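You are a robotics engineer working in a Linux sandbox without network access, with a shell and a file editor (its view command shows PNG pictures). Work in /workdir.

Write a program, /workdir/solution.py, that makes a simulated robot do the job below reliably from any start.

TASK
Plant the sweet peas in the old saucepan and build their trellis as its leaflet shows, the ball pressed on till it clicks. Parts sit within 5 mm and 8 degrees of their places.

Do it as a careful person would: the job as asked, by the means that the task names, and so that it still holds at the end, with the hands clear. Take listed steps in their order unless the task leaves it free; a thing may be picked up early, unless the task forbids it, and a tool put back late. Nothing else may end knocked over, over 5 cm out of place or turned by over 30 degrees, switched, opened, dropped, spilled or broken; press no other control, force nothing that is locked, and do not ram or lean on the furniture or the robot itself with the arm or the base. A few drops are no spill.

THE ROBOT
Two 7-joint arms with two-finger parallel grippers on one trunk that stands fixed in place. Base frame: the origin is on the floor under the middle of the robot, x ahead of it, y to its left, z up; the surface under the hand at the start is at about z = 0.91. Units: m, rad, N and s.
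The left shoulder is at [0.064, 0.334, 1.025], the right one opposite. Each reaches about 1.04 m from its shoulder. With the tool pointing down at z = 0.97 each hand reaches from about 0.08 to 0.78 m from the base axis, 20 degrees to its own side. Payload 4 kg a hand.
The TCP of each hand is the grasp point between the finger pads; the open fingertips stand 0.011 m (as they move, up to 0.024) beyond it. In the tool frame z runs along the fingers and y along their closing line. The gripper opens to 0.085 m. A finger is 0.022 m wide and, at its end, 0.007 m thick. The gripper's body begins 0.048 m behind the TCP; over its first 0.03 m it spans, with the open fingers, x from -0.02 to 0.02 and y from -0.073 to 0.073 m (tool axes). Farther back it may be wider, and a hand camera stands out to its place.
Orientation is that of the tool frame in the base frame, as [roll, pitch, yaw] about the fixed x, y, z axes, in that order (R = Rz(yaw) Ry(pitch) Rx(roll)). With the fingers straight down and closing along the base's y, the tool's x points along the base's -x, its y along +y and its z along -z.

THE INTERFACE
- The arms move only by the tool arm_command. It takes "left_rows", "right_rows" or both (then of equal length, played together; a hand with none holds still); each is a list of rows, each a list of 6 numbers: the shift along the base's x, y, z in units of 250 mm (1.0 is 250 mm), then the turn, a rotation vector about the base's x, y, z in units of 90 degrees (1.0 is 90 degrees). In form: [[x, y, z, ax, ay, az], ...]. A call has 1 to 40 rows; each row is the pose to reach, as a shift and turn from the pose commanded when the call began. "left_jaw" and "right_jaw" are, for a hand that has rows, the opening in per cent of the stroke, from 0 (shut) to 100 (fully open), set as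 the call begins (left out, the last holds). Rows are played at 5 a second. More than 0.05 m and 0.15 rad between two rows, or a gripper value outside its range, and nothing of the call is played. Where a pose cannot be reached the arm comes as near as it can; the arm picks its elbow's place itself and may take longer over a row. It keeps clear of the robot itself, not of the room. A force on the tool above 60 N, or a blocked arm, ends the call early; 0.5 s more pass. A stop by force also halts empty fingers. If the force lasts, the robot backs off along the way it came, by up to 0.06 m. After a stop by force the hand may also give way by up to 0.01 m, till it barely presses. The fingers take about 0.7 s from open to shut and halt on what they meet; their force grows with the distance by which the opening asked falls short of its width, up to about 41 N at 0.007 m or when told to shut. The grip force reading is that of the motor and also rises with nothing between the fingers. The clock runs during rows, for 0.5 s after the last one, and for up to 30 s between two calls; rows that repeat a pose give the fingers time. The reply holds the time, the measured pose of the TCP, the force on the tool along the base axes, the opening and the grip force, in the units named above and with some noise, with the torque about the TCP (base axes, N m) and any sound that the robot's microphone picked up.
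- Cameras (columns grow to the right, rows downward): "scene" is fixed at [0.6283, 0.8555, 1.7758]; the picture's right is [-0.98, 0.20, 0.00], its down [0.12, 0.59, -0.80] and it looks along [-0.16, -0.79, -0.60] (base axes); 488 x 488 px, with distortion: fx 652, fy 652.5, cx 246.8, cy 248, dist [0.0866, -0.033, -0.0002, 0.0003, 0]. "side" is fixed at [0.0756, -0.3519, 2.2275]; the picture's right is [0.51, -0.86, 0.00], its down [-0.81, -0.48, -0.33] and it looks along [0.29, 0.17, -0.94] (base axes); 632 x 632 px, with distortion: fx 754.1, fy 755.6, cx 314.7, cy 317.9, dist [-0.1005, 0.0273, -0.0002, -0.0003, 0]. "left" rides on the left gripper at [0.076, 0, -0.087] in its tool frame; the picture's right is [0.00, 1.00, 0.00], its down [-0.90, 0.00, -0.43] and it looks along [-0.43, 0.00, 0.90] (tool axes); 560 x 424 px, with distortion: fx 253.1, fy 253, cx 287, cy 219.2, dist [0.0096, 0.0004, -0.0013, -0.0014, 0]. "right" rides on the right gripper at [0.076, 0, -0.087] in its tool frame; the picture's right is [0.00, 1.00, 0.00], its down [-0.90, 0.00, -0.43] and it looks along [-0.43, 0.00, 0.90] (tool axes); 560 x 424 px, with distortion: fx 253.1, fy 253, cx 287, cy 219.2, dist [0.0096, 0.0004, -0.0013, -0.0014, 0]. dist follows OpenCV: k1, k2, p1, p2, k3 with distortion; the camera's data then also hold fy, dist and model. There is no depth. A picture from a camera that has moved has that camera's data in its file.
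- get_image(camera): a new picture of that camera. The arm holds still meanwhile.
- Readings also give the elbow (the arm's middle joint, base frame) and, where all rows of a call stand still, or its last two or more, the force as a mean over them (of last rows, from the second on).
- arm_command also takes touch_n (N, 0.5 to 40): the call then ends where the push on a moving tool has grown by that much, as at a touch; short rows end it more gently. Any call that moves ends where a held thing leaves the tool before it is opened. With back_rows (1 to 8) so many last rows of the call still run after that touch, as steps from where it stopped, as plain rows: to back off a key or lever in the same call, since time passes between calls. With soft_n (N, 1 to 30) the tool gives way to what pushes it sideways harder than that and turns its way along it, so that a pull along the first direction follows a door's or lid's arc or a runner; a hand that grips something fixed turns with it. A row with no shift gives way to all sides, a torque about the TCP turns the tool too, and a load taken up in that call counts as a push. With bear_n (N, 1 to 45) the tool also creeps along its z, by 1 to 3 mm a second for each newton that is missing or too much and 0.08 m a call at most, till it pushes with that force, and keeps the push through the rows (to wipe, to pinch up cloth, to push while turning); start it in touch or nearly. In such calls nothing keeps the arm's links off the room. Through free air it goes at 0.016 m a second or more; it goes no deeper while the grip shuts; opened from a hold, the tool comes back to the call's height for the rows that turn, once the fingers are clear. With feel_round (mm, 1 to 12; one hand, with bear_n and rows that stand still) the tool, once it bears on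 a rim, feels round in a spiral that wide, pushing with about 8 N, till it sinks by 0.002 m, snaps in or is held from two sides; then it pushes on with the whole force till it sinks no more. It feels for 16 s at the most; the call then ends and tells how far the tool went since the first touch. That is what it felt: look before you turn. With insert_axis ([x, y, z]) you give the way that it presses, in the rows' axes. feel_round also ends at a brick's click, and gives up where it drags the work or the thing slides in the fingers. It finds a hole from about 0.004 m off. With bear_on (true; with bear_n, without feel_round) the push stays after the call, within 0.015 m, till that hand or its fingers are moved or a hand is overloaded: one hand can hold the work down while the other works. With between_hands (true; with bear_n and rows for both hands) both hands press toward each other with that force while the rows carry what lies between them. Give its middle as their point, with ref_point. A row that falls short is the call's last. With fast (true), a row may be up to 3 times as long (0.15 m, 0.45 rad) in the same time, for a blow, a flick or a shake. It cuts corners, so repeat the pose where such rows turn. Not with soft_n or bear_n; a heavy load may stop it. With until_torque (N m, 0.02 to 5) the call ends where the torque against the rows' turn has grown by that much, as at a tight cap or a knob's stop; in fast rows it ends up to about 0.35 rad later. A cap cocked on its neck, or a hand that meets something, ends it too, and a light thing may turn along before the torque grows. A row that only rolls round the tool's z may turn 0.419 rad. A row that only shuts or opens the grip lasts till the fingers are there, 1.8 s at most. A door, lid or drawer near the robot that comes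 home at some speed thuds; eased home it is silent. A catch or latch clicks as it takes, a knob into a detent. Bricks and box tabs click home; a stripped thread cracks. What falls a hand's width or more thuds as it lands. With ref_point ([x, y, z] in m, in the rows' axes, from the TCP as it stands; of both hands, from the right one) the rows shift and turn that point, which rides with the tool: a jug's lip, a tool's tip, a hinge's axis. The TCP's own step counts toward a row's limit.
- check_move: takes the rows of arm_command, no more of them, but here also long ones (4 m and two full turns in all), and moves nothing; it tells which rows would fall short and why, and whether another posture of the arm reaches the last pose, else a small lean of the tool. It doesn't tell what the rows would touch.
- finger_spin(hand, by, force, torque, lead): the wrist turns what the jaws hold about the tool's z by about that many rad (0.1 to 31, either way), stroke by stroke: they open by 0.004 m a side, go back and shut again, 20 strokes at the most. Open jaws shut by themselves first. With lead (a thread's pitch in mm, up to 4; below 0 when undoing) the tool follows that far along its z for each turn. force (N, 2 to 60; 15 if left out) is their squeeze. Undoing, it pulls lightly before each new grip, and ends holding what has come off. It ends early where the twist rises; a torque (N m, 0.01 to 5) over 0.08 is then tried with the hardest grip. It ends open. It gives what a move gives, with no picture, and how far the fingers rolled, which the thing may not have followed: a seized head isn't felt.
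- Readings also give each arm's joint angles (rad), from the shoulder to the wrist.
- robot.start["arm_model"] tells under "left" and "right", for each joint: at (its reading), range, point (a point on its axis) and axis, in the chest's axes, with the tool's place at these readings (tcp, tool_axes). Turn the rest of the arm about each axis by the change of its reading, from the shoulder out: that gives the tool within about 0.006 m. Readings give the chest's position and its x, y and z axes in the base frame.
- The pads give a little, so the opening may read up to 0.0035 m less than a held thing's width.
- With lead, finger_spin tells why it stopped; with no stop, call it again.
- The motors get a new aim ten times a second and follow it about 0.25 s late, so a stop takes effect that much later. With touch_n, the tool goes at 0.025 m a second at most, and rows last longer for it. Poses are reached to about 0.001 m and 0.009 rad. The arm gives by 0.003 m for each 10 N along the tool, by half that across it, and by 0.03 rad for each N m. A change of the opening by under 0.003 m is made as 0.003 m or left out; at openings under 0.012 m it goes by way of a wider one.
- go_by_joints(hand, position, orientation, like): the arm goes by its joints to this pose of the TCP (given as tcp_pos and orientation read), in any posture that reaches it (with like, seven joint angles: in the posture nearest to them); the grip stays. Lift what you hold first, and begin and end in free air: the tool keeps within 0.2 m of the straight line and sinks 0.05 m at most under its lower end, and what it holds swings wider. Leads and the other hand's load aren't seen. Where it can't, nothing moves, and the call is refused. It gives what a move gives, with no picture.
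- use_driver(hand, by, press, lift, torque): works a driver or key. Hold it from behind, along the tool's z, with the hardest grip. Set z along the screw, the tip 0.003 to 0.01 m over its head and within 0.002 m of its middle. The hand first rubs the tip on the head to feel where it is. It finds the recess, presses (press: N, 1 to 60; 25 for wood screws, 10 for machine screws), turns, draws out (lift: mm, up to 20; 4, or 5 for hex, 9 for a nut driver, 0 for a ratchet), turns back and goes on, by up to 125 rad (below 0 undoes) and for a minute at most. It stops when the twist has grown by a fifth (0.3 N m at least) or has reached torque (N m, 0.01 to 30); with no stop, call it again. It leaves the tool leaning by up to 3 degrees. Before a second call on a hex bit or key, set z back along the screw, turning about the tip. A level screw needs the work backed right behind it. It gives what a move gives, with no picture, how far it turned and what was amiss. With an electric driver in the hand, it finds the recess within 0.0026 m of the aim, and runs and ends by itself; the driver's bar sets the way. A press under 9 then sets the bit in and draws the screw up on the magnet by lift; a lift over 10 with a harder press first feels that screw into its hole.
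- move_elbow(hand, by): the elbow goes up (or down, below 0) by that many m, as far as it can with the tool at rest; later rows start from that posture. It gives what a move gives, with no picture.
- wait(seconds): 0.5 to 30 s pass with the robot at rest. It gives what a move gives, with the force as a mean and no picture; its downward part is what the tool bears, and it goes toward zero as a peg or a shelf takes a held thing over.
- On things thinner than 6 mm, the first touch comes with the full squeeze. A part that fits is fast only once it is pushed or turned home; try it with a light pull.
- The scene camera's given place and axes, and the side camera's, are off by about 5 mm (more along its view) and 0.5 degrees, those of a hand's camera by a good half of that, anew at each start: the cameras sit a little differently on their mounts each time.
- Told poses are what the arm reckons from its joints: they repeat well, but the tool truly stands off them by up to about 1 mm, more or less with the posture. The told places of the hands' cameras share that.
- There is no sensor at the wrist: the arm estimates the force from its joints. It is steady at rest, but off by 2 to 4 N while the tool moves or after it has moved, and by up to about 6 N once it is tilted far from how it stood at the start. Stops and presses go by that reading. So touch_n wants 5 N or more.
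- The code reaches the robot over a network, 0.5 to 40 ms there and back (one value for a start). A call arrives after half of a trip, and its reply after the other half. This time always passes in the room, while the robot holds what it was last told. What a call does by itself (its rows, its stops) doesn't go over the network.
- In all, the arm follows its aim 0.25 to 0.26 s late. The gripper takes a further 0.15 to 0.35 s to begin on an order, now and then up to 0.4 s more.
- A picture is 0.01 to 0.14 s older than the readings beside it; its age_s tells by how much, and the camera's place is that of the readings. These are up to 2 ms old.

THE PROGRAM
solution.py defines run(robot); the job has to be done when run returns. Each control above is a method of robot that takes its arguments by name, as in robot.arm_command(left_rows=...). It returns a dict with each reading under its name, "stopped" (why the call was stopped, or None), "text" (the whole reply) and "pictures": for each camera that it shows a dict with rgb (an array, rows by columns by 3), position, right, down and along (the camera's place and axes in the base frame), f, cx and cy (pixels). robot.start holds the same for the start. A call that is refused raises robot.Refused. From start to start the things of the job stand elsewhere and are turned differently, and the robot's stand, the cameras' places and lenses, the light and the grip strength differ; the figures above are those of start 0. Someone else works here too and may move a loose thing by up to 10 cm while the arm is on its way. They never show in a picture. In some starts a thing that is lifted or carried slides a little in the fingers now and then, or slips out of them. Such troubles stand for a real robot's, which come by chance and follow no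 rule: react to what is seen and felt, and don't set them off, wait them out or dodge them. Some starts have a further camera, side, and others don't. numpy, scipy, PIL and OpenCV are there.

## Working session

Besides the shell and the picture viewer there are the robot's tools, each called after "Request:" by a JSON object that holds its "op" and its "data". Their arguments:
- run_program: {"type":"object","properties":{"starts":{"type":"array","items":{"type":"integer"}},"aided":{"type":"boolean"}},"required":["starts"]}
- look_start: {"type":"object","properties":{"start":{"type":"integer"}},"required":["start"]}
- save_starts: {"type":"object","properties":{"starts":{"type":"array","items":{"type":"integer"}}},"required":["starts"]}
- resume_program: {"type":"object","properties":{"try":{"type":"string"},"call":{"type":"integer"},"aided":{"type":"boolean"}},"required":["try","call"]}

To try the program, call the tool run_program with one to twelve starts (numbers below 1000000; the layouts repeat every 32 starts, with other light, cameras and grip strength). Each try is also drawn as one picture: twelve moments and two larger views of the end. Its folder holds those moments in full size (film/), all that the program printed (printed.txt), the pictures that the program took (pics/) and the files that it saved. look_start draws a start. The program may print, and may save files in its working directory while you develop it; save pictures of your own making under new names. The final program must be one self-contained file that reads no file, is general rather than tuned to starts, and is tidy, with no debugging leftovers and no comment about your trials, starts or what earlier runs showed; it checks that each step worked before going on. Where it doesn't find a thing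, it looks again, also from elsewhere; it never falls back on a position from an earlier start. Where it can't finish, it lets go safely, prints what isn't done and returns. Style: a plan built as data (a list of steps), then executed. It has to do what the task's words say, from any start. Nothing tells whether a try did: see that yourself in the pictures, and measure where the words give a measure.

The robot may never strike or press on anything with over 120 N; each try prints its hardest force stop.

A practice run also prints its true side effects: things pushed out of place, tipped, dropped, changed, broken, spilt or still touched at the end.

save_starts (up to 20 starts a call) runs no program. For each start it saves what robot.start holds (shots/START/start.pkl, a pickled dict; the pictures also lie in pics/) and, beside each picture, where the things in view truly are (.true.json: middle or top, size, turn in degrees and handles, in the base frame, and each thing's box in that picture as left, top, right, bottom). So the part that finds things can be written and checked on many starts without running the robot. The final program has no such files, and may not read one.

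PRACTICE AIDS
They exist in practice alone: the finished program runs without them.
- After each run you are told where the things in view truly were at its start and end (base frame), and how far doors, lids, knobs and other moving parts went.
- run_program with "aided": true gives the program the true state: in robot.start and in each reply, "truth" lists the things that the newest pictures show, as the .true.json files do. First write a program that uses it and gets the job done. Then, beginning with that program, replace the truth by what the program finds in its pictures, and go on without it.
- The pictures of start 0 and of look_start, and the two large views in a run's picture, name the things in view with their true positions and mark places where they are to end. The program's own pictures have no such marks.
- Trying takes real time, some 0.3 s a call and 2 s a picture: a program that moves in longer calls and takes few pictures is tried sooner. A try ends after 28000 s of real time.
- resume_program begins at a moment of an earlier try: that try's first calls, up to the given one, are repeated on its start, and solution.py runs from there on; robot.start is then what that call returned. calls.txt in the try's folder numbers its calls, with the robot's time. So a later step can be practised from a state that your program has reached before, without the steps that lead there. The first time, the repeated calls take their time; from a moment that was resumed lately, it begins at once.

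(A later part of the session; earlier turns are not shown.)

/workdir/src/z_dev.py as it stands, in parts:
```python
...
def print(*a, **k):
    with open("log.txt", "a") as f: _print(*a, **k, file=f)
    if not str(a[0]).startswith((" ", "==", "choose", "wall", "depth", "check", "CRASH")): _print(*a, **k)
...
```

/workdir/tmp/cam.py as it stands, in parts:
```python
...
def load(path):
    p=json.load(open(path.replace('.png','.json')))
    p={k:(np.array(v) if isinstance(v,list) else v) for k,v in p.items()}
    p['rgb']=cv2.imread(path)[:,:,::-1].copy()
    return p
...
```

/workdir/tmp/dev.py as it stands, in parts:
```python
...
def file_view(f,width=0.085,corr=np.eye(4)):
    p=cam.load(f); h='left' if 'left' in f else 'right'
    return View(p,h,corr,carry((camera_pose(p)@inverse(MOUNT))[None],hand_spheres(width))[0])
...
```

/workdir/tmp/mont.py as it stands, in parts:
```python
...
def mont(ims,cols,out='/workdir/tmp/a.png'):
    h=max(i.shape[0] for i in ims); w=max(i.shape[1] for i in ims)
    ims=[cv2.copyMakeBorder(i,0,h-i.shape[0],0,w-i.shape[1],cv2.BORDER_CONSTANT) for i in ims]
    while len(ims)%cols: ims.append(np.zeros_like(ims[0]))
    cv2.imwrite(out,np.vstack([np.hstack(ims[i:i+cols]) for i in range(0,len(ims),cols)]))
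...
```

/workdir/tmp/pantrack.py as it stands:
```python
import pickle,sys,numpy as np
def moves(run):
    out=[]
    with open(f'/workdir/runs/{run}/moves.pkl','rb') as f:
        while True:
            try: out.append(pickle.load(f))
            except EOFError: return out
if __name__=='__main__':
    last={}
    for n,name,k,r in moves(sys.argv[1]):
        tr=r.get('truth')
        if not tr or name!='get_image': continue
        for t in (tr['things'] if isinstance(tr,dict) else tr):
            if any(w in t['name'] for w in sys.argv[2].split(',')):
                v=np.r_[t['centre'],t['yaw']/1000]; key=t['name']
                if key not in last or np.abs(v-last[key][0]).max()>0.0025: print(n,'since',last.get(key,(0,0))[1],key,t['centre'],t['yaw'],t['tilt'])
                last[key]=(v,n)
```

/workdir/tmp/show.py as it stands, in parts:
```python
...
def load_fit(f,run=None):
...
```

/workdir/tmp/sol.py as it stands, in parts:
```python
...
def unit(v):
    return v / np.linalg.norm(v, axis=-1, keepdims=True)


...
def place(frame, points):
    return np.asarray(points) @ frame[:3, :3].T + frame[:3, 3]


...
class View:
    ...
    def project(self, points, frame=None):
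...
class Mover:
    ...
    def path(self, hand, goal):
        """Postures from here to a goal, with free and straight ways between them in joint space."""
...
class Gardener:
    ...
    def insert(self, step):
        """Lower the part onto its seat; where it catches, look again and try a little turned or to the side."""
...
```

Request:
{"op": "run_program", "data": {"starts": [192,193,195,196,199,200,201,202,204,205,206,207], "aided": true}}

```text
start 192: the program ran to its end; ended at 643 s after 450 calls; force stops 0; side effects: none; picture: runs/036_start192/film.png
truly, at the start (base frame, m): old red saucepan middle [0.496, -0.034, 0.962], turned -85.0 degrees; white trellis hoop middle [0.315, -0.342, 0.918], turned 177.0 degrees; sweet pea seedling middle [0.304, -0.021, 0.951], turned -93.0 degrees; blue trellis hoop middle [0.561, 0.131, 0.918], turned -73.0 degrees; sweet pea seedling middle [0.334, -0.111, 0.951], turned -55.0 degrees; beaded cane middle [0.477, -0.391, 1.06], turned -77.0 degrees; sweet pea label middle [0.487, -0.44, 0.962], turned -77.0 degrees; sweet pea seedling middle [0.33, -0.203, 0.951], turned -175.0 degrees; beaded cane middle [0.466, -0.342, 1.06], turned -77.0 degrees; beaded cane middle [0.455, -0.293, 1.06], turned -77.0 degrees; green trellis dome middle [0.34, 0.119, 0.948], turned -83.0 degrees; yellow ball finial middle [0.265, -0.224, 0.925], turned -154.0 degrees; cane rack middle [0.471, -0.366, 0.93], turned -77.0 degrees; trellis leaflet middle [0.766, -0.06, 1.043], turned -90.0 degrees; small pink saucer middle [0.602, 0.33, 0.919], turned -90.0 degrees; bare succulent middle [0.722, 0.27, 0.945], turned -90.0 degrees
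truly, at the end (base frame, m): old red saucepan middle [0.496, -0.034, 0.962], turned -85.0 degrees; white trellis hoop middle [0.503, -0.099, 1.156], turned -85.0 degrees; sweet pea seedling middle [0.463, -0.102, 0.991], turned -121.0 degrees; blue trellis hoop middle [0.503, -0.1, 1.083], turned -85.0 degrees; sweet pea seedling middle [0.518, -0.064, 0.991], turned -66.0 degrees; beaded cane middle [0.474, -0.157, 1.07], turned -55.0 degrees; sweet pea label middle [0.441, -0.14, 0.998], turned -84.0 degrees; sweet pea seedling middle [0.522, -0.132, 0.991], turned -169.0 degrees; beaded cane middle [0.465, -0.047, 1.07], turned -25.0 degrees; beaded cane middle [0.565, -0.094, 1.07], turned -41.0 degrees; green trellis dome middle [0.494, -0.113, 1.237], turned 155.0 degrees; yellow ball finial middle [0.501, -0.099, 1.283], turned -174.0 degrees
All steps are done.

start 193: the program ran to its end; ended at 600 s after 451 calls; force stops 0; side effects: none; picture: runs/036_start193/film.png
truly, at the start (base frame, m): old red saucepan middle [0.509, -0.08, 0.962], turned -91.0 degrees; white trellis hoop middle [0.411, -0.407, 0.918], turned 79.0 degrees; sweet pea seedling middle [0.357, -0.07, 0.951], turned -90.0 degrees; blue trellis hoop middle [0.629, 0.061, 0.918], turned -92.0 degrees; sweet pea seedling middle [0.338, -0.134, 0.951], turned -82.0 degrees; beaded cane middle [0.569, -0.445, 1.06], turned -87.0 degrees; sweet pea label middle [0.572, -0.494, 0.962], turned -87.0 degrees; sweet pea seedling middle [0.362, -0.271, 0.951], turned -3.0 degrees; beaded cane middle [0.566, -0.395, 1.06], turned -87.0 degrees; beaded cane middle [0.564, -0.345, 1.06], turned -87.0 degrees; green trellis dome middle [0.472, 0.115, 0.948],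 turned -86.0 degrees; yellow ball finial middle [0.455, -0.285, 0.925], turned 39.0 degrees
truly, at the end (base frame, m): old red saucepan middle [0.509, -0.08, 0.962], turned -91.0 degrees; white trellis hoop middle [0.508, -0.147, 1.156], turned 150.0 degrees; sweet pea seedling middle [0.528, -0.109, 0.991], turned -106.0 degrees; blue trellis hoop middle [0.506, -0.149, 1.083], turned 149.0 degrees; sweet pea seedling middle [0.528, -0.181, 0.991], turned -98.0 degrees; beaded cane middle [0.476, -0.201, 1.07], turned -59.0 degrees; sweet pea label middle [0.445, -0.181, 0.998], turned -91.0 degrees; sweet pea seedling middle [0.47, -0.145, 0.991], turned 7.0 degrees; beaded cane middle [0.477, -0.09, 1.07], turned -45.0 degrees; beaded cane middle [0.573, -0.146, 1.07], turned -61.0 degrees; green trellis dome middle [0.525, -0.145, 1.237], turned -91.0 degrees; yellow ball finial middle [0.509, -0.145, 1.283], turned -164.0 degrees
All steps are done.

start 195: the program ran to its end; ended at 333 s after 220 calls; force stops 0; side effects: none; picture: runs/036_start195/film.png
truly, at the start (base frame, m): old red saucepan middle [0.502, -0.125, 0.962], turned -90.0 degrees; white trellis hoop middle [0.422, -0.47, 0.918], turned -4.0 degrees; sweet pea seedling middle [0.351, -0.118, 0.951], turned -86.0 degrees; blue trellis hoop middle [0.61, -0.015, 0.918], turned -85.0 degrees; sweet pea seedling middle [0.327, -0.217, 0.951], turned -157.0 degrees; beaded cane middle [0.592, -0.47, 1.06], turned -69.0 degrees; sweet pea label middle [0.61, -0.516, 0.962], turned -69.0 degrees; sweet pea seedling middle [0.36, -0.3, 0.951], turned -1.0 degrees; beaded cane middle [0.575, -0.423, 1.06], turned -69.0 degrees; beaded cane middle [0.557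, -0.376, 1.06], turned -69.0 degrees; green trellis dome middle [0.447, 0.062, 0.948], turned -81.0 degrees; yellow ball finial middle [0.471, -0.323, 0.925], turned -20.0 degrees; trellis leaflet middle [0.816, -0.16, 1.043], turned -90.0 degrees; small pink saucer middle [0.652, 0.23, 0.919], turned -90.0 degrees; cane rack middle [0.583, -0.446, 0.93], turned -69.0 degrees
truly, at the end (base frame, m): old red saucepan middle [0.502, -0.125, 0.962], turned -90.0 degrees; white trellis hoop middle [0.422, -0.47, 0.918], turned -4.0 degrees; sweet pea seedling middle [0.523, -0.155, 0.991], turned -100.0 degrees; blue trellis hoop middle [0.61, -0.015, 0.918], turned -85.0 degrees; sweet pea seedling middle [0.522, -0.225, 0.991], turned -155.0 degrees; beaded cane middle [0.592, -0.47, 1.06], turned -69.0 degrees; sweet pea label middle [0.515, -0.344, 0.912], turned -32.0 degrees; sweet pea seedling middle [0.463, -0.19, 0.991], turned 15.0 degrees; beaded cane middle [0.574, -0.423, 1.06], turned -69.0 degrees; beaded cane middle [0.556, -0.376, 1.06], turned -69.0 degrees; green trellis dome middle [0.447, 0.062, 0.948], turned -81.0 degrees; yellow ball finial middle [0.471, -0.366, 0.924], turned -162.0 degrees; pink teacup middle [0.776, 0.263, 0.936], turned -130.0 degrees; cane rack middle [0.583, -0.446, 0.93], turned -69.0 degrees; trellis leaflet middle [0.816, -0.16, 1.043], turned -90.0 degrees
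The label has slipped out of the fingers.
Step 'stand the label in its slot': no grip fits the label.
Step 'stand the label in its slot': no grip fits the label.
Step 'stand the label in its slot': no grip fits the label.
Step 'stand the label in its slot': no grip fits the label.
Giving up: step 'stand the label in its slot' keeps failing.
Not done: stand the label in its slot; stand cane 1 in its ferrule; stand cane 2 in its ferrule; stand cane 3 in its ferrule; slide on the blue hoop; slide on the white hoop; set the dome on the canes; press on the ball.

start 196: the program ran to its end; ended at 605 s after 447 calls; force stops 0; side effects: none; picture: runs/036_start196/film.png
truly, at the start (base frame, m): old red saucepan middle [0.502, -0.025, 0.962], turned -90.0 degrees; white trellis hoop middle [0.411, -0.374, 0.918], turned 11.0 degrees; sweet pea seedling middle [0.357, -0.02, 0.951], turned -90.0 degrees; blue trellis hoop middle [0.597, 0.168, 0.918], turned -96.0 degrees; sweet pea seedling middle [0.372, -0.154, 0.951], turned 88.0 degrees; beaded cane middle [0.586, -0.364, 1.06], turned -113.0 degrees; sweet pea label middle [0.567, -0.41, 0.962], turned -113.0 degrees; sweet pea seedling middle [0.419, -0.231, 0.951], turned 21.0 degrees; beaded cane middle [0.606, -0.318, 1.06], turned -113.0 degrees; beaded cane middle [0.625, -0.272, 1.06], turned -113.0 degrees; green trellis dome middle [0.382, 0.136, 0.948], turned -90.0 degrees; yellow ball finial middle [0.359, -0.095, 0.925], turned -4.0 degrees; cane rack middle [0.596, -0.341, 0.93], turned -113.0 degrees; trellis leaflet middle [0.816, -0.06, 1.043], turned -90.0 degrees; small pink saucer middle [0.652, 0.33, 0.919], turned -90.0 degrees
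truly, at the end (base frame, m): old red saucepan middle [0.502, -0.025, 0.962], turned -90.0 degrees; white trellis hoop middle [0.501, -0.092, 1.156], turned 150.0 degrees; sweet pea seedling middle [0.521, -0.125, 0.991], turned -116.0 degrees; blue trellis hoop middle [0.504, -0.092, 1.083], turned -89.0 degrees; sweet pea seedling middle [0.523, -0.054, 0.991], turned 97.0 degrees; beaded cane middle [0.47, -0.146, 1.07], turned -89.0 degrees; sweet pea label middle [0.438, -0.126, 0.998], turned -90.0 degrees; sweet pea seedling middle [0.462, -0.09, 0.991], turned 31.0 degrees; beaded cane middle [0.47, -0.035, 1.07], turned -60.0 degrees; beaded cane middle [0.566, -0.09, 1.07], turned -88.0 degrees; green trellis dome middle [0.495, -0.104, 1.237], turned 150.0 degrees; yellow ball finial middle [0.503, -0.09, 1.283], turned -177.0 degrees
All steps are done.

start 199: the program ran to its end; ended at 595 s after 430 calls; force stops 0; side effects: none; picture: runs/036_start199/film.png
truly, at the start (base frame, m): old red saucepan middle [0.452, -0.075, 0.962], turned -90.0 degrees; white trellis hoop middle [0.37, -0.473, 0.918], turned -152.0 degrees; sweet pea seedling middle [0.262, -0.102, 0.951], turned 4.0 degrees; blue trellis hoop middle [0.533, 0.095, 0.918], turned -93.0 degrees; sweet pea seedling middle [0.318, -0.198, 0.951], turned 66.0 degrees; beaded cane middle [0.543, -0.432, 1.06], turned -102.0 degrees; sweet pea label middle [0.532, -0.481, 0.962], turned -102.0 degrees; sweet pea seedling middle [0.445, -0.326, 0.951], turned -46.0 degrees; beaded cane middle [0.553, -0.384, 1.06], turned -102.0 degrees; beaded cane middle [0.564, -0.335, 1.06], turned -102.0 degrees; green trellis dome middle [0.365, 0.106, 0.948],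 turned -103.0 degrees; yellow ball finial middle [0.581, -0.119, 0.925], turned 66.0 degrees; cane rack middle [0.548, -0.408, 0.93], turned -102.0 degrees
truly, at the end (base frame, m): old red saucepan middle [0.452, -0.075, 0.962], turned -90.0 degrees; white trellis hoop middle [0.454, -0.14, 1.156], turned -90.0 degrees; sweet pea seedling middle [0.412, -0.141, 0.991], turned -10.0 degrees; blue trellis hoop middle [0.455, -0.138, 1.083], turned -89.0 degrees; sweet pea seedling middle [0.47, -0.105, 0.991], turned 70.0 degrees; beaded cane middle [0.42, -0.196, 1.07], turned -75.0 degrees; sweet pea label middle [0.387, -0.177, 0.997], turned -90.0 degrees; sweet pea seedling middle [0.473, -0.176, 0.991], turned -25.0 degrees; beaded cane middle [0.42, -0.085, 1.07], turned -59.0 degrees; beaded cane middle [0.516, -0.14, 1.07], turned -75.0 degrees; green trellis dome middle [0.468, -0.14, 1.237], turned -90.0 degrees; yellow ball finial middle [0.452, -0.14, 1.283], turned -153.0 degrees; trellis leaflet middle [0.766, -0.11, 1.043], turned -90.0 degrees
The ball is not where it was; looking for it.
All steps are done.

start 200: the program ran to its end; ended at 592 s after 436 calls; force stops 0; side effects: none; picture: runs/036_start200/film.png
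truly, at the start (base frame, m): old red saucepan middle [0.502, -0.025, 0.962], turned -90.0 degrees; white trellis hoop middle [0.407, -0.336, 0.918], turned 80.0 degrees; sweet pea seedling middle [0.357, -0.02, 0.951], turned -90.0 degrees; blue trellis hoop middle [0.568, 0.167, 0.918], turned -67.0 degrees; sweet pea seedling middle [0.345, -0.165, 0.951], turned -44.0 degrees; beaded cane middle [0.596, -0.355, 1.06], turned -86.0 degrees; sweet pea label middle [0.599, -0.405, 0.962], turned -86.0 degrees; sweet pea seedling middle [0.639, -0.152, 0.951], turned 47.0 degrees; beaded cane middle [0.592, -0.305, 1.06], turned -86.0 degrees; beaded cane middle [0.589, -0.255, 1.06], turned -86.0 degrees; green trellis dome middle [0.4, 0.087, 0.948], turned -89.0 degrees; yellow ball finial middle [0.354, -0.097, 0.925], turned -170.0 degrees; cane rack middle [0.594, -0.33, 0.93], turned -86.0 degrees
truly, at the end (base frame, m): old red saucepan middle [0.502, -0.025, 0.962], turned -90.0 degrees; white trellis hoop middle [0.501, -0.092, 1.156], turned 150.0 degrees; sweet pea seedling middle [0.521, -0.125, 0.991], turned -111.0 degrees; blue trellis hoop middle [0.503, -0.092, 1.083], turned -90.0 degrees; sweet pea seedling middle [0.461, -0.09, 0.991], turned -47.0 degrees; beaded cane middle [0.47, -0.146, 1.07], turned -61.0 degrees; sweet pea label middle [0.438, -0.126, 0.998], turned -91.0 degrees; sweet pea seedling middle [0.523, -0.055, 0.991], turned 59.0 degrees; beaded cane middle [0.47, -0.035, 1.07], turned -46.0 degrees; beaded cane middle [0.566, -0.09, 1.07], turned -60.0 degrees; green trellis dome middle [0.518, -0.091, 1.237], turned -90.0 degrees; yellow ball finial middle [0.502, -0.091, 1.283], turned -171.0 degrees; trellis leaflet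 middle [0.816, -0.06, 1.043], turned -90.0 degrees
All steps are done.

start 201: the program ran to its end; ended at 606 s after 433 calls; force stops 0; side effects: none; picture: runs/036_start201/film.png
truly, at the start (base frame, m): old red saucepan middle [0.552, -0.028, 0.962], turned -93.0 degrees; white trellis hoop middle [0.4, -0.377, 0.918], turned 38.0 degrees; sweet pea seedling middle [0.342, -0.021, 0.951], turned -107.0 degrees; blue trellis hoop middle [0.603, 0.167, 0.918], turned -90.0 degrees; sweet pea seedling middle [0.373, -0.201, 0.951], turned 26.0 degrees; beaded cane middle [0.582, -0.371, 1.06], turned -82.0 degrees; sweet pea label middle [0.588, -0.42, 0.962], turned -82.0 degrees; sweet pea seedling middle [0.359, -0.115, 0.951], turned 103.0 degrees; beaded cane middle [0.575, -0.321, 1.06], turned -82.0 degrees; beaded cane middle [0.568, -0.272, 1.06], turned -82.0 degrees; green trellis dome middle [0.401, 0.137, 0.948], turned -86.0 degrees; yellow ball finial middle [0.441, -0.236, 0.925], turned 34.0 degrees; cane rack middle [0.578, -0.346, 0.93], turned -82.0 degrees
truly, at the end (base frame, m): old red saucepan middle [0.552, -0.028, 0.962], turned -93.0 degrees; white trellis hoop middle [0.547, -0.095, 1.156], turned 147.0 degrees; sweet pea seedling middle [0.509, -0.093, 0.991], turned -123.0 degrees; blue trellis hoop middle [0.551, -0.093, 1.083], turned -92.0 degrees; sweet pea seedling middle [0.567, -0.128, 0.991], turned 18.0 degrees; beaded cane middle [0.514, -0.147, 1.07], turned -48.0 degrees; sweet pea label middle [0.483, -0.126, 0.997], turned -94.0 degrees; sweet pea seedling middle [0.572, -0.059, 0.991], turned 99.0 degrees; beaded cane middle [0.519, -0.036, 1.07], turned -47.0 degrees; beaded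 cane middle [0.612, -0.097, 1.07], turned -48.0 degrees; green trellis dome middle [0.564, -0.095, 1.237], turned -93.0 degrees; yellow ball finial middle [0.548, -0.094, 1.283], turned -114.0 degrees
All steps are done.

start 202: the program ran to its end; ended at 605 s after 445 calls; force stops 0; side effects: none; picture: runs/036_start202/film.png
truly, at the start (base frame, m): old red saucepan middle [0.502, -0.125, 0.962], turned -90.0 degrees; white trellis hoop middle [0.414, -0.44, 0.918], turned -90.0 degrees; sweet pea seedling middle [0.652, -0.218, 0.951], turned 3.0 degrees; blue trellis hoop middle [0.612, 0.031, 0.918], turned -85.0 degrees; sweet pea seedling middle [0.346, -0.241, 0.951], turned -6.0 degrees; beaded cane middle [0.588, -0.471, 1.06], turned -102.0 degrees; sweet pea label middle [0.577, -0.52, 0.962], turned -102.0 degrees; sweet pea seedling middle [0.355, -0.327, 0.951], turned 26.0 degrees; beaded cane middle [0.598, -0.422, 1.06], turned -102.0 degrees; beaded cane middle [0.609, -0.374, 1.06], turned -102.0 degrees; green trellis dome middle [0.393, 0.021, 0.948], turned -90.0 degrees; yellow ball finial middle [0.491, -0.556, 0.925], turned 23.0 degrees; trellis leaflet middle [0.813, -0.161, 1.043], turned -90.0 degrees; small pink saucer middle [0.652, 0.23, 0.919], turned -90.0 degrees; cane rack middle [0.593, -0.447, 0.93], turned -102.0 degrees; bare succulent middle [0.772, 0.17, 0.945], turned -90.0 degrees
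truly, at the end (base frame, m): old red saucepan middle [0.502, -0.125, 0.962], turned -90.0 degrees; white trellis hoop middle [0.501, -0.188, 1.156], turned 30.0 degrees; sweet pea seedling middle [0.522, -0.157, 0.991], turned 14.0 degrees; blue trellis hoop middle [0.504, -0.19, 1.083], turned -89.0 degrees; sweet pea seedling middle [0.523, -0.225, 0.991], turned -14.0 degrees; beaded cane middle [0.47, -0.246, 1.07], turned -74.0 degrees; sweet pea label middle [0.438, -0.226, 0.997], turned -90.0 degrees; sweet pea seedling middle [0.463, -0.19, 0.991], turned 47.0 degrees; beaded cane middle [0.47, -0.135, 1.07], turned -76.0 degrees; beaded cane middle [0.566, -0.19, 1.07], turned -75.0 degrees; green trellis dome middle [0.519, -0.19, 1.237], turned -90.0 degrees; yellow ball finial middle [0.503, -0.19, 1.283], turned 152.0 degrees
All steps are done.

start 204: the program ran to its end; ended at 580 s after 431 calls; force stops 0; side effects: none; picture: runs/036_start204/film.png
truly, at the start (base frame, m): old red saucepan middle [0.452, -0.025, 0.962], turned -90.0 degrees; white trellis hoop middle [0.367, -0.377, 0.918], turned -83.0 degrees; sweet pea seedling middle [0.312, -0.04, 0.951], turned -112.0 degrees; blue trellis hoop middle [0.521, 0.14, 0.918], turned -69.0 degrees; sweet pea seedling middle [0.419, -0.221, 0.951], turned -100.0 degrees; beaded cane middle [0.536, -0.337, 1.06], turned -110.0 degrees; sweet pea label middle [0.519, -0.384, 0.962], turned -110.0 degrees; sweet pea seedling middle [0.283, -0.134, 0.951], turned 1.0 degrees; beaded cane middle [0.553, -0.291, 1.06], turned -110.0 degrees; beaded cane middle [0.57, -0.244, 1.06], turned -110.0 degrees; green trellis dome middle [0.34, 0.129, 0.948], turned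 -84.0 degrees; yellow ball finial middle [0.273, -0.224, 0.925], turned -155.0 degrees; cane rack middle [0.545, -0.314, 0.93], turned -110.0 degrees; small pink saucer middle [0.602, 0.33, 0.919], turned -90.0 degrees; trellis leaflet middle [0.764, -0.041, 1.043], turned -90.0 degrees
truly, at the end (base frame, m): old red saucepan middle [0.452, -0.025, 0.962], turned -90.0 degrees; white trellis hoop middle [0.451, -0.088, 1.156], turned 30.0 degrees; sweet pea seedling middle [0.472, -0.125, 0.991], turned -132.0 degrees; blue trellis hoop middle [0.454, -0.091, 1.083], turned -90.0 degrees; sweet pea seedling middle [0.472, -0.053, 0.991], turned -75.0 degrees; beaded cane middle [0.42, -0.146, 1.07], turned -90.0 degrees; sweet pea label middle [0.388, -0.126, 0.998], turned -91.0 degrees; sweet pea seedling middle [0.412, -0.09, 0.991], turned -14.0 degrees; beaded cane middle [0.42, -0.035, 1.07], turned -46.0 degrees; beaded cane middle [0.516, -0.09, 1.07], turned -90.0 degrees; green trellis dome middle [0.444, -0.104, 1.237], turned 150.0 degrees; yellow ball finial middle [0.452, -0.09, 1.283], turned -167.0 degrees
Step 'slide on the white hoop': the white hoop has slid in the fingers.
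All steps are done.

start 205: the program ran to its end; ended at 603 s after 438 calls; force stops 0; side effects: none; picture: runs/036_start205/film.png
truly, at the start (base frame, m): old red saucepan middle [0.452, -0.025, 0.962], turned -90.0 degrees; white trellis hoop middle [0.337, -0.381, 0.918], turned 130.0 degrees; sweet pea seedling middle [0.318, -0.013, 0.951], turned -100.0 degrees; blue trellis hoop middle [0.571, 0.116, 0.918], turned -92.0 degrees; sweet pea seedling middle [0.589, -0.173, 0.951], turned 146.0 degrees; beaded cane middle [0.539, -0.362, 1.06], turned -100.0 degrees; sweet pea label middle [0.53, -0.411, 0.962], turned -100.0 degrees; sweet pea seedling middle [0.336, -0.23, 0.951], turned 1.0 degrees; beaded cane middle [0.548, -0.313, 1.06], turned -100.0 degrees; beaded cane middle [0.556, -0.263, 1.06], turned -100.0 degrees; green trellis dome middle [0.392, 0.16, 0.948], turned -100.0 degrees; yellow ball finial middle [0.312, -0.137, 0.925], turned -46.0 degrees; cane rack middle [0.543, -0.337, 0.93], turned -100.0 degrees; small pink saucer middle [0.602, 0.33, 0.919], turned -90.0 degrees
truly, at the end (base frame, m): old red saucepan middle [0.452, -0.024, 0.962], turned -90.0 degrees; white trellis hoop middle [0.454, -0.09, 1.156], turned -90.0 degrees; sweet pea seedling middle [0.471, -0.056, 0.991], turned -120.0 degrees; blue trellis hoop middle [0.456, -0.09, 1.083], turned -89.0 degrees; sweet pea seedling middle [0.471, -0.123, 0.991], turned 165.0 degrees; beaded cane middle [0.42, -0.145, 1.07], turned -76.0 degrees; sweet pea label middle [0.388, -0.126, 0.998], turned -91.0 degrees; sweet pea seedling middle [0.413, -0.089, 0.991], turned 17.0 degrees; beaded cane middle [0.42, -0.034, 1.07], turned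 -30.0 degrees; beaded cane middle [0.516, -0.089, 1.07], turned -76.0 degrees; green trellis dome middle [0.444, -0.103, 1.237], turned 150.0 degrees; yellow ball finial middle [0.452, -0.089, 1.283], turned -171.0 degrees
All steps are done.

start 206: the program ran to its end; ended at 625 s after 437 calls; force stops 0; side effects: none; picture: runs/036_start206/film.png
truly, at the start (base frame, m): old red saucepan middle [0.452, -0.025, 0.962], turned -90.0 degrees; white trellis hoop middle [0.312, -0.383, 0.918], turned 114.0 degrees; sweet pea seedling middle [0.629, -0.165, 0.951], turned 164.0 degrees; blue trellis hoop middle [0.557, 0.108, 0.918], turned -106.0 degrees; sweet pea seedling middle [0.322, -0.08, 0.951], turned 98.0 degrees; beaded cane middle [0.477, -0.383, 1.06], turned -93.0 degrees; sweet pea label middle [0.474, -0.433, 0.962], turned -93.0 degrees; sweet pea seedling middle [0.296, -0.222, 0.951], turned 111.0 degrees; beaded cane middle [0.479, -0.333, 1.06], turned -93.0 degrees; beaded cane middle [0.481, -0.283, 1.06], turned -93.0 degrees; green trellis dome middle [0.386, 0.154, 0.948], turned -90.0 degrees; yellow ball finial middle [0.363, -0.245, 0.925], turned 38.0 degrees; cane rack middle [0.478, -0.358, 0.93], turned -93.0 degrees
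truly, at the end (base frame, m): old red saucepan middle [0.452, -0.025, 0.962], turned -90.0 degrees; white trellis hoop middle [0.454, -0.09, 1.156], turned -90.0 degrees; sweet pea seedling middle [0.473, -0.125, 0.991], turned 180.0 degrees; blue trellis hoop middle [0.456, -0.09, 1.083], turned -90.0 degrees; sweet pea seedling middle [0.471, -0.055, 0.991], turned 74.0 degrees; beaded cane middle [0.42, -0.145, 1.07], turned -59.0 degrees; sweet pea label middle [0.388, -0.126, 0.997], turned -94.0 degrees; sweet pea seedling middle [0.413, -0.09, 0.991], turned 103.0 degrees; beaded cane middle [0.42, -0.035, 1.07], turned -11.0 degrees; beaded cane middle [0.516, -0.09, 1.07], turned -60.0 degrees; green trellis dome middle [0.444, -0.104, 1.237], turned 150.0 degrees; yellow ball finial middle [0.452, -0.09, 1.283], turned -141.0 degrees
All steps are done.

start 207: the program ran to its end; ended at 562 s after 425 calls; force stops 0; side effects: none; picture: runs/036_start207/film.png
truly, at the start (base frame, m): old red saucepan middle [0.476, -0.077, 0.962], turned -91.0 degrees; white trellis hoop middle [0.34, -0.435, 0.918], turned -164.0 degrees; sweet pea seedling middle [0.293, -0.07, 0.951], turned -93.0 degrees; blue trellis hoop middle [0.529, 0.117, 0.918], turned -103.0 degrees; sweet pea seedling middle [0.331, -0.273, 0.951], turned -63.0 degrees; beaded cane middle [0.554, -0.423, 1.06], turned -121.0 degrees; sweet pea label middle [0.528, -0.466, 0.962], turned -121.0 degrees; sweet pea seedling middle [0.614, -0.214, 0.951], turned -168.0 degrees; beaded cane middle [0.579, -0.38, 1.06], turned -121.0 degrees; beaded cane middle [0.605, -0.337, 1.06], turned -121.0 degrees; green trellis dome middle [0.347, 0.06, 0.948],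 turned -95.0 degrees; yellow ball finial middle [0.265, -0.288, 0.925], turned -99.0 degrees; cane rack middle [0.567, -0.401, 0.93], turned -121.0 degrees
truly, at the end (base frame, m): old red saucepan middle [0.476, -0.077, 0.962], turned -91.0 degrees; white trellis hoop middle [0.477, -0.143, 1.156], turned -91.0 degrees; sweet pea seedling middle [0.435, -0.143, 0.991], turned -125.0 degrees; blue trellis hoop middle [0.478, -0.143, 1.083], turned -90.0 degrees; sweet pea seedling middle [0.496, -0.177, 0.991], turned -43.0 degrees; beaded cane middle [0.442, -0.197, 1.07], turned -90.0 degrees; sweet pea label middle [0.411, -0.178, 0.997], turned -91.0 degrees; sweet pea seedling middle [0.494, -0.109, 0.991], turned -150.0 degrees; beaded cane middle [0.444, -0.087, 1.07], turned -76.0 degrees; beaded cane middle [0.539, -0.144, 1.07], turned -93.0 degrees; green trellis dome middle [0.49, -0.143, 1.237], turned -91.0 degrees; yellow ball finial middle [0.474, -0.142, 1.283], turned -169.0 degrees
All steps are done.
```

```bash
cd /workdir; awk '/^choose label/{p=1} p' runs/036_start195/log.txt | head -22 | cut -c1-200; python - <<'E'
import sys; sys.path.insert(0,'tmp')
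from pantrack import moves
import numpy as np
M=moves('036_start195'); k=[i for i,m in enumerate(M) if m[3].get('stopped') and 'left the' in m[3]['stopped']]
print(k)
for n,name,a,r in M[(k[0] if k else 160)-5:(k[0] if k else 160)+2]: print(n,name,r.get('t'),r.get('right_tcp_pos'),r.get('right_width'),r.get('stopped'))
E
cd tmp; python - <<'E'
from show import *
ims=[]
for f in sorted(glob.glob('/workdir/runs/036_start195/fit_*confirm*.pkl'))[-2:-1]:
    d=load_fit(f); print(f[-30:],[b[0] for b in d['before']],len(d['views']),d['after'][0])
    for v in d['views'][-2:]:
        uv=v.project(place(d['after'][0],[0.047*Z]))[0][0].astype(int)
        im=mont.g(np.clip(v.image,0,255),0.7)[:,:,::-1].copy(); im=cv2.copyMakeBorder(im,70,70,70,70,0)
        im=im[uv[1]:uv[1]+140,uv[0]:uv[0]+140]
        if im.size: ims.append(cv2.resize(im,(480,480),interpolation=cv2.INTER_CUBIC))
f=sorted(glob.glob('/workdir/runs/036_start193/fit_*measure*.pkl'))
for x in f:
    d=load_fit(x)
    if d['before'] and d['before'][0][0]=='LABEL':
        for v in d['views']:
            uv=v.project(place(d['after'][0],[0.047*Z]))[0][0].astype(int)
            im=mont.g(np.clip(v.image,0,255),0.7)[:,:,::-1].copy(); im=cv2.copyMakeBorder(im,110,110,110,110,0)
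            im=im[uv[1]:uv[1]+220,uv[0]:uv[0]+220]
            if im.size: ims.append(cv2.resize(im,(480,480),interpolation=cv2.INTER_CUBIC))
        break
mont.mont(ims[:4],2)
E
```

```text
choose label right aside False leeway 0 w 0.016 tilt 56 az -20 above 0 at [ 0.6103 -0.5167  0.9149]
  #155 t219 r arm jaw=35 p[ 0.464  -0.1897  1.059 ] F[-0.2  0.4 -1.4] w0.0301 g0  
  fit 165_confirm_61: ? [0.5 1.1 -0.0|-0.0 0.0 -0.5] 370/484
  #167 t236 r arm touch=8 p[ 0.5928 -0.5163  1.0093] F[ 0.3 -1.7 -0.6] w0.0301 g0  
  #168 t238 r arm jaw=0 p[ 0.5927 -0.5163  1.0092] F[ 0.2 -1.5 -0.7] w0.0167 g32  
The label has slipped out of the fingers.
  #176 t252 r arm jaw=28 p[ 0.5301 -0.2906  1.2162] F[ 1.9 -2.8 -0.5] w0.0239 g0   heard: thud
  #177 t253 r arm touch=8 p[ 0.5301 -0.2906  1.2163] F[ 2.  -2.7 -0.5] w0.0239 g0  
  fit 190_confirm_62: LABEL [-0.1 -0.1 -0.0|-0.0 0.0 -0.0] 0/0,62/67,47/49
   False label: err[0.7 0.5 -0.1] true z[0.91, 0.915] tilt 90 yaw -32.0 (mine -222.7)
== label done at call 190 t 272 cpu 45
  fit 197_confirm_63: LABEL [-0.1 -0.1 0.0|0.0 -0.0 0.0] 65/70,0/0
Step 'stand the label in its slot': no grip fits the label.
  fit 205_confirm_64: LABEL [-0.0 -0.1 -0.0|0.0 -0.0 0.0] 65/69,2/2
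Step 'stand the label in its slot': no grip fits the label.
  fit 212_confirm_65: LABEL [-0.1 -0.1 0.0|-0.0 0.0 -0.0] 64/69,0/0
Step 'stand the label in its slot': no grip fits the label.
  fit 219_confirm_66: LABEL [-0.1 -0.1 0.0|-0.0 0.0 0.0] 67/71,0/0
Step 'stand the label in its slot': no grip fits the label.
Giving up: step 'stand the label in its slot' keeps failing.
Not done: stand the label in its slot; stand cane 1 in its ferrule; stand cane 2 in its ferrule; stand cane 3 in its ferrule; slide on the blue hoop; slide on the white hoop; set the dome on the canes
[]
156 go_by_joints 221.0 [0.5251, -0.2287, 1.1159] 0.0301 None
157 go_by_joints 222.3 [0.5703, -0.2678, 1.1958] 0.0301 None
158 go_by_joints 223.6 [0.6014, -0.3409, 1.2261] 0.0301 None
159 go_by_joints 224.8 [0.6175, -0.4025, 1.2614] 0.0301 None
160 go_by_joints 226.6 [0.6194, -0.479, 1.319] 0.0301 None
161 go_by_joints 228.4 [0.5951, -0.501, 1.323] 0.0301 None
162 go_by_joints 230.2 [0.5454, -0.4911, 1.2586] 0.0301 None
tart195/fit_212_confirm_65.pkl ['LABEL'] 2 [[-0.001   0.8421 -0.5393  0.5418]
 [-0.0013 -0.5393 -0.8421 -0.3037]
 [-1.     -0.0001  0.0016  0.9122]
 [ 0.      0.      0.      1.    ]]
```

View /workdir/tmp/a.png

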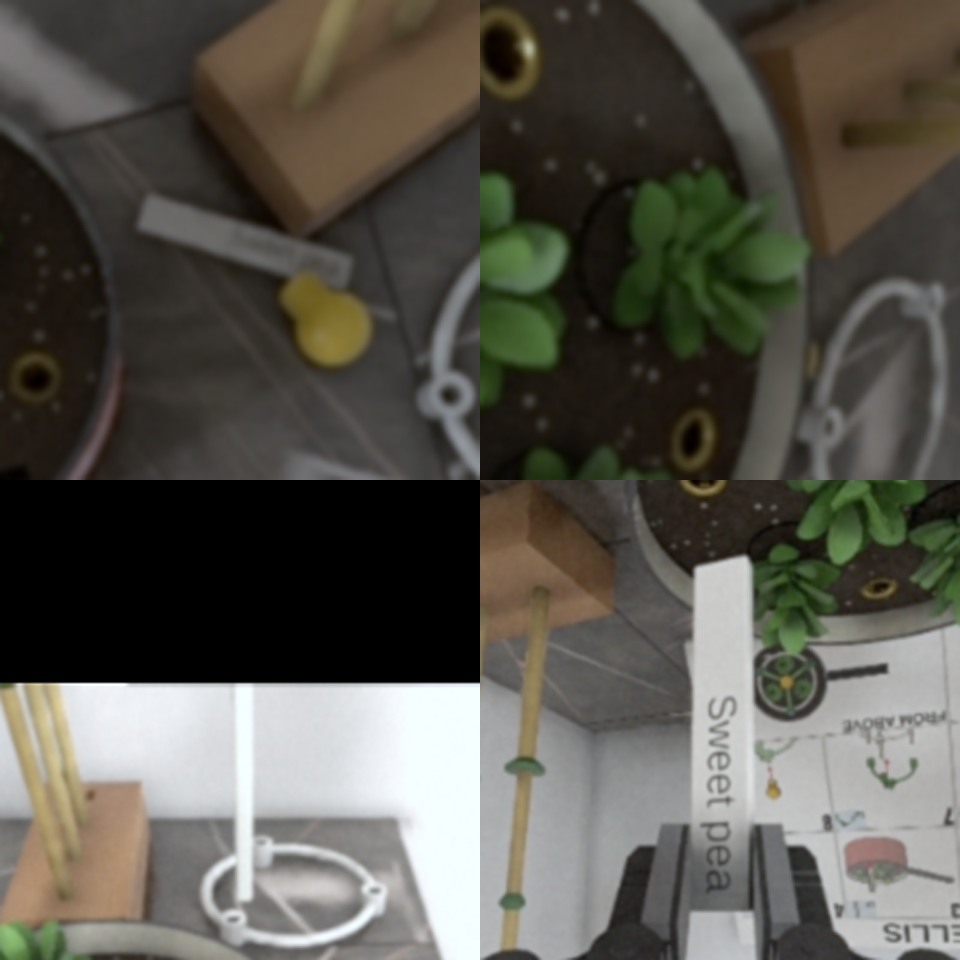

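```bash
cd /workdir/tmp; cat > t24.py <<'E'
from show import *
import json
best=[]
for run in sorted(glob.glob('/workdir/runs/03[46]_*')):
    sts=sorted(glob.glob(run+'/state_*.pkl'),key=lambda f:int(f.split('_')[-1][:-4]))
    if len(sts)<8: continue
    st=pickle.load(open(sts[-1],'rb')); L=st['things'][5][0]; files=[f for f in sorted(glob.glob(run+'/pics/*.png')) if '/000_' not in f]
    for f in files[len(files)//2:]:
        j=json.load(open(f[:-4]+'.json')); p=np.array(j['position']); c=place(L,0.075*Z); d=p-c; r=np.linalg.norm(d)
        if unit(-d)@np.array(j['along'])>0.8: best.append(((d@L[:3,0])/r**2,f,L,st['mounts']))
best.sort(key=lambda b:-b[0]); ims=[]
for s,f,L,m in best[:24:3]:
    h='left' if 'left' in f else 'right'; v=file_view(f,corr=m[h]); uv=v.project(place(L,[0.07*Z]))[0][0].astype(int)
    im=mont.g(np.clip(v.image,0,255),0.7)[:,:,::-1].copy(); im=cv2.copyMakeBorder(im,50,50,50,50,0)[uv[1]:uv[1]+100,uv[0]:uv[0]+100]
    print(round(s,2),f[14:]); ims.append(cv2.resize(im,(300,300),interpolation=cv2.INTER_CUBIC))
mont.mont(ims,4)
E
python t24.py
```

```text
2.45 036_start206/pics/350_left.png
2.33 036_start200/pics/355_left.png
2.25 034_start139/pics/293_left.png
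2.25 034_start139/pics/279_left.png
2.24 036_start199/pics/344_left.png
2.23 036_start204/pics/340_left.png
2.2 036_start192/pics/366_left.png
2.15 034_start143/pics/361_left.png
```

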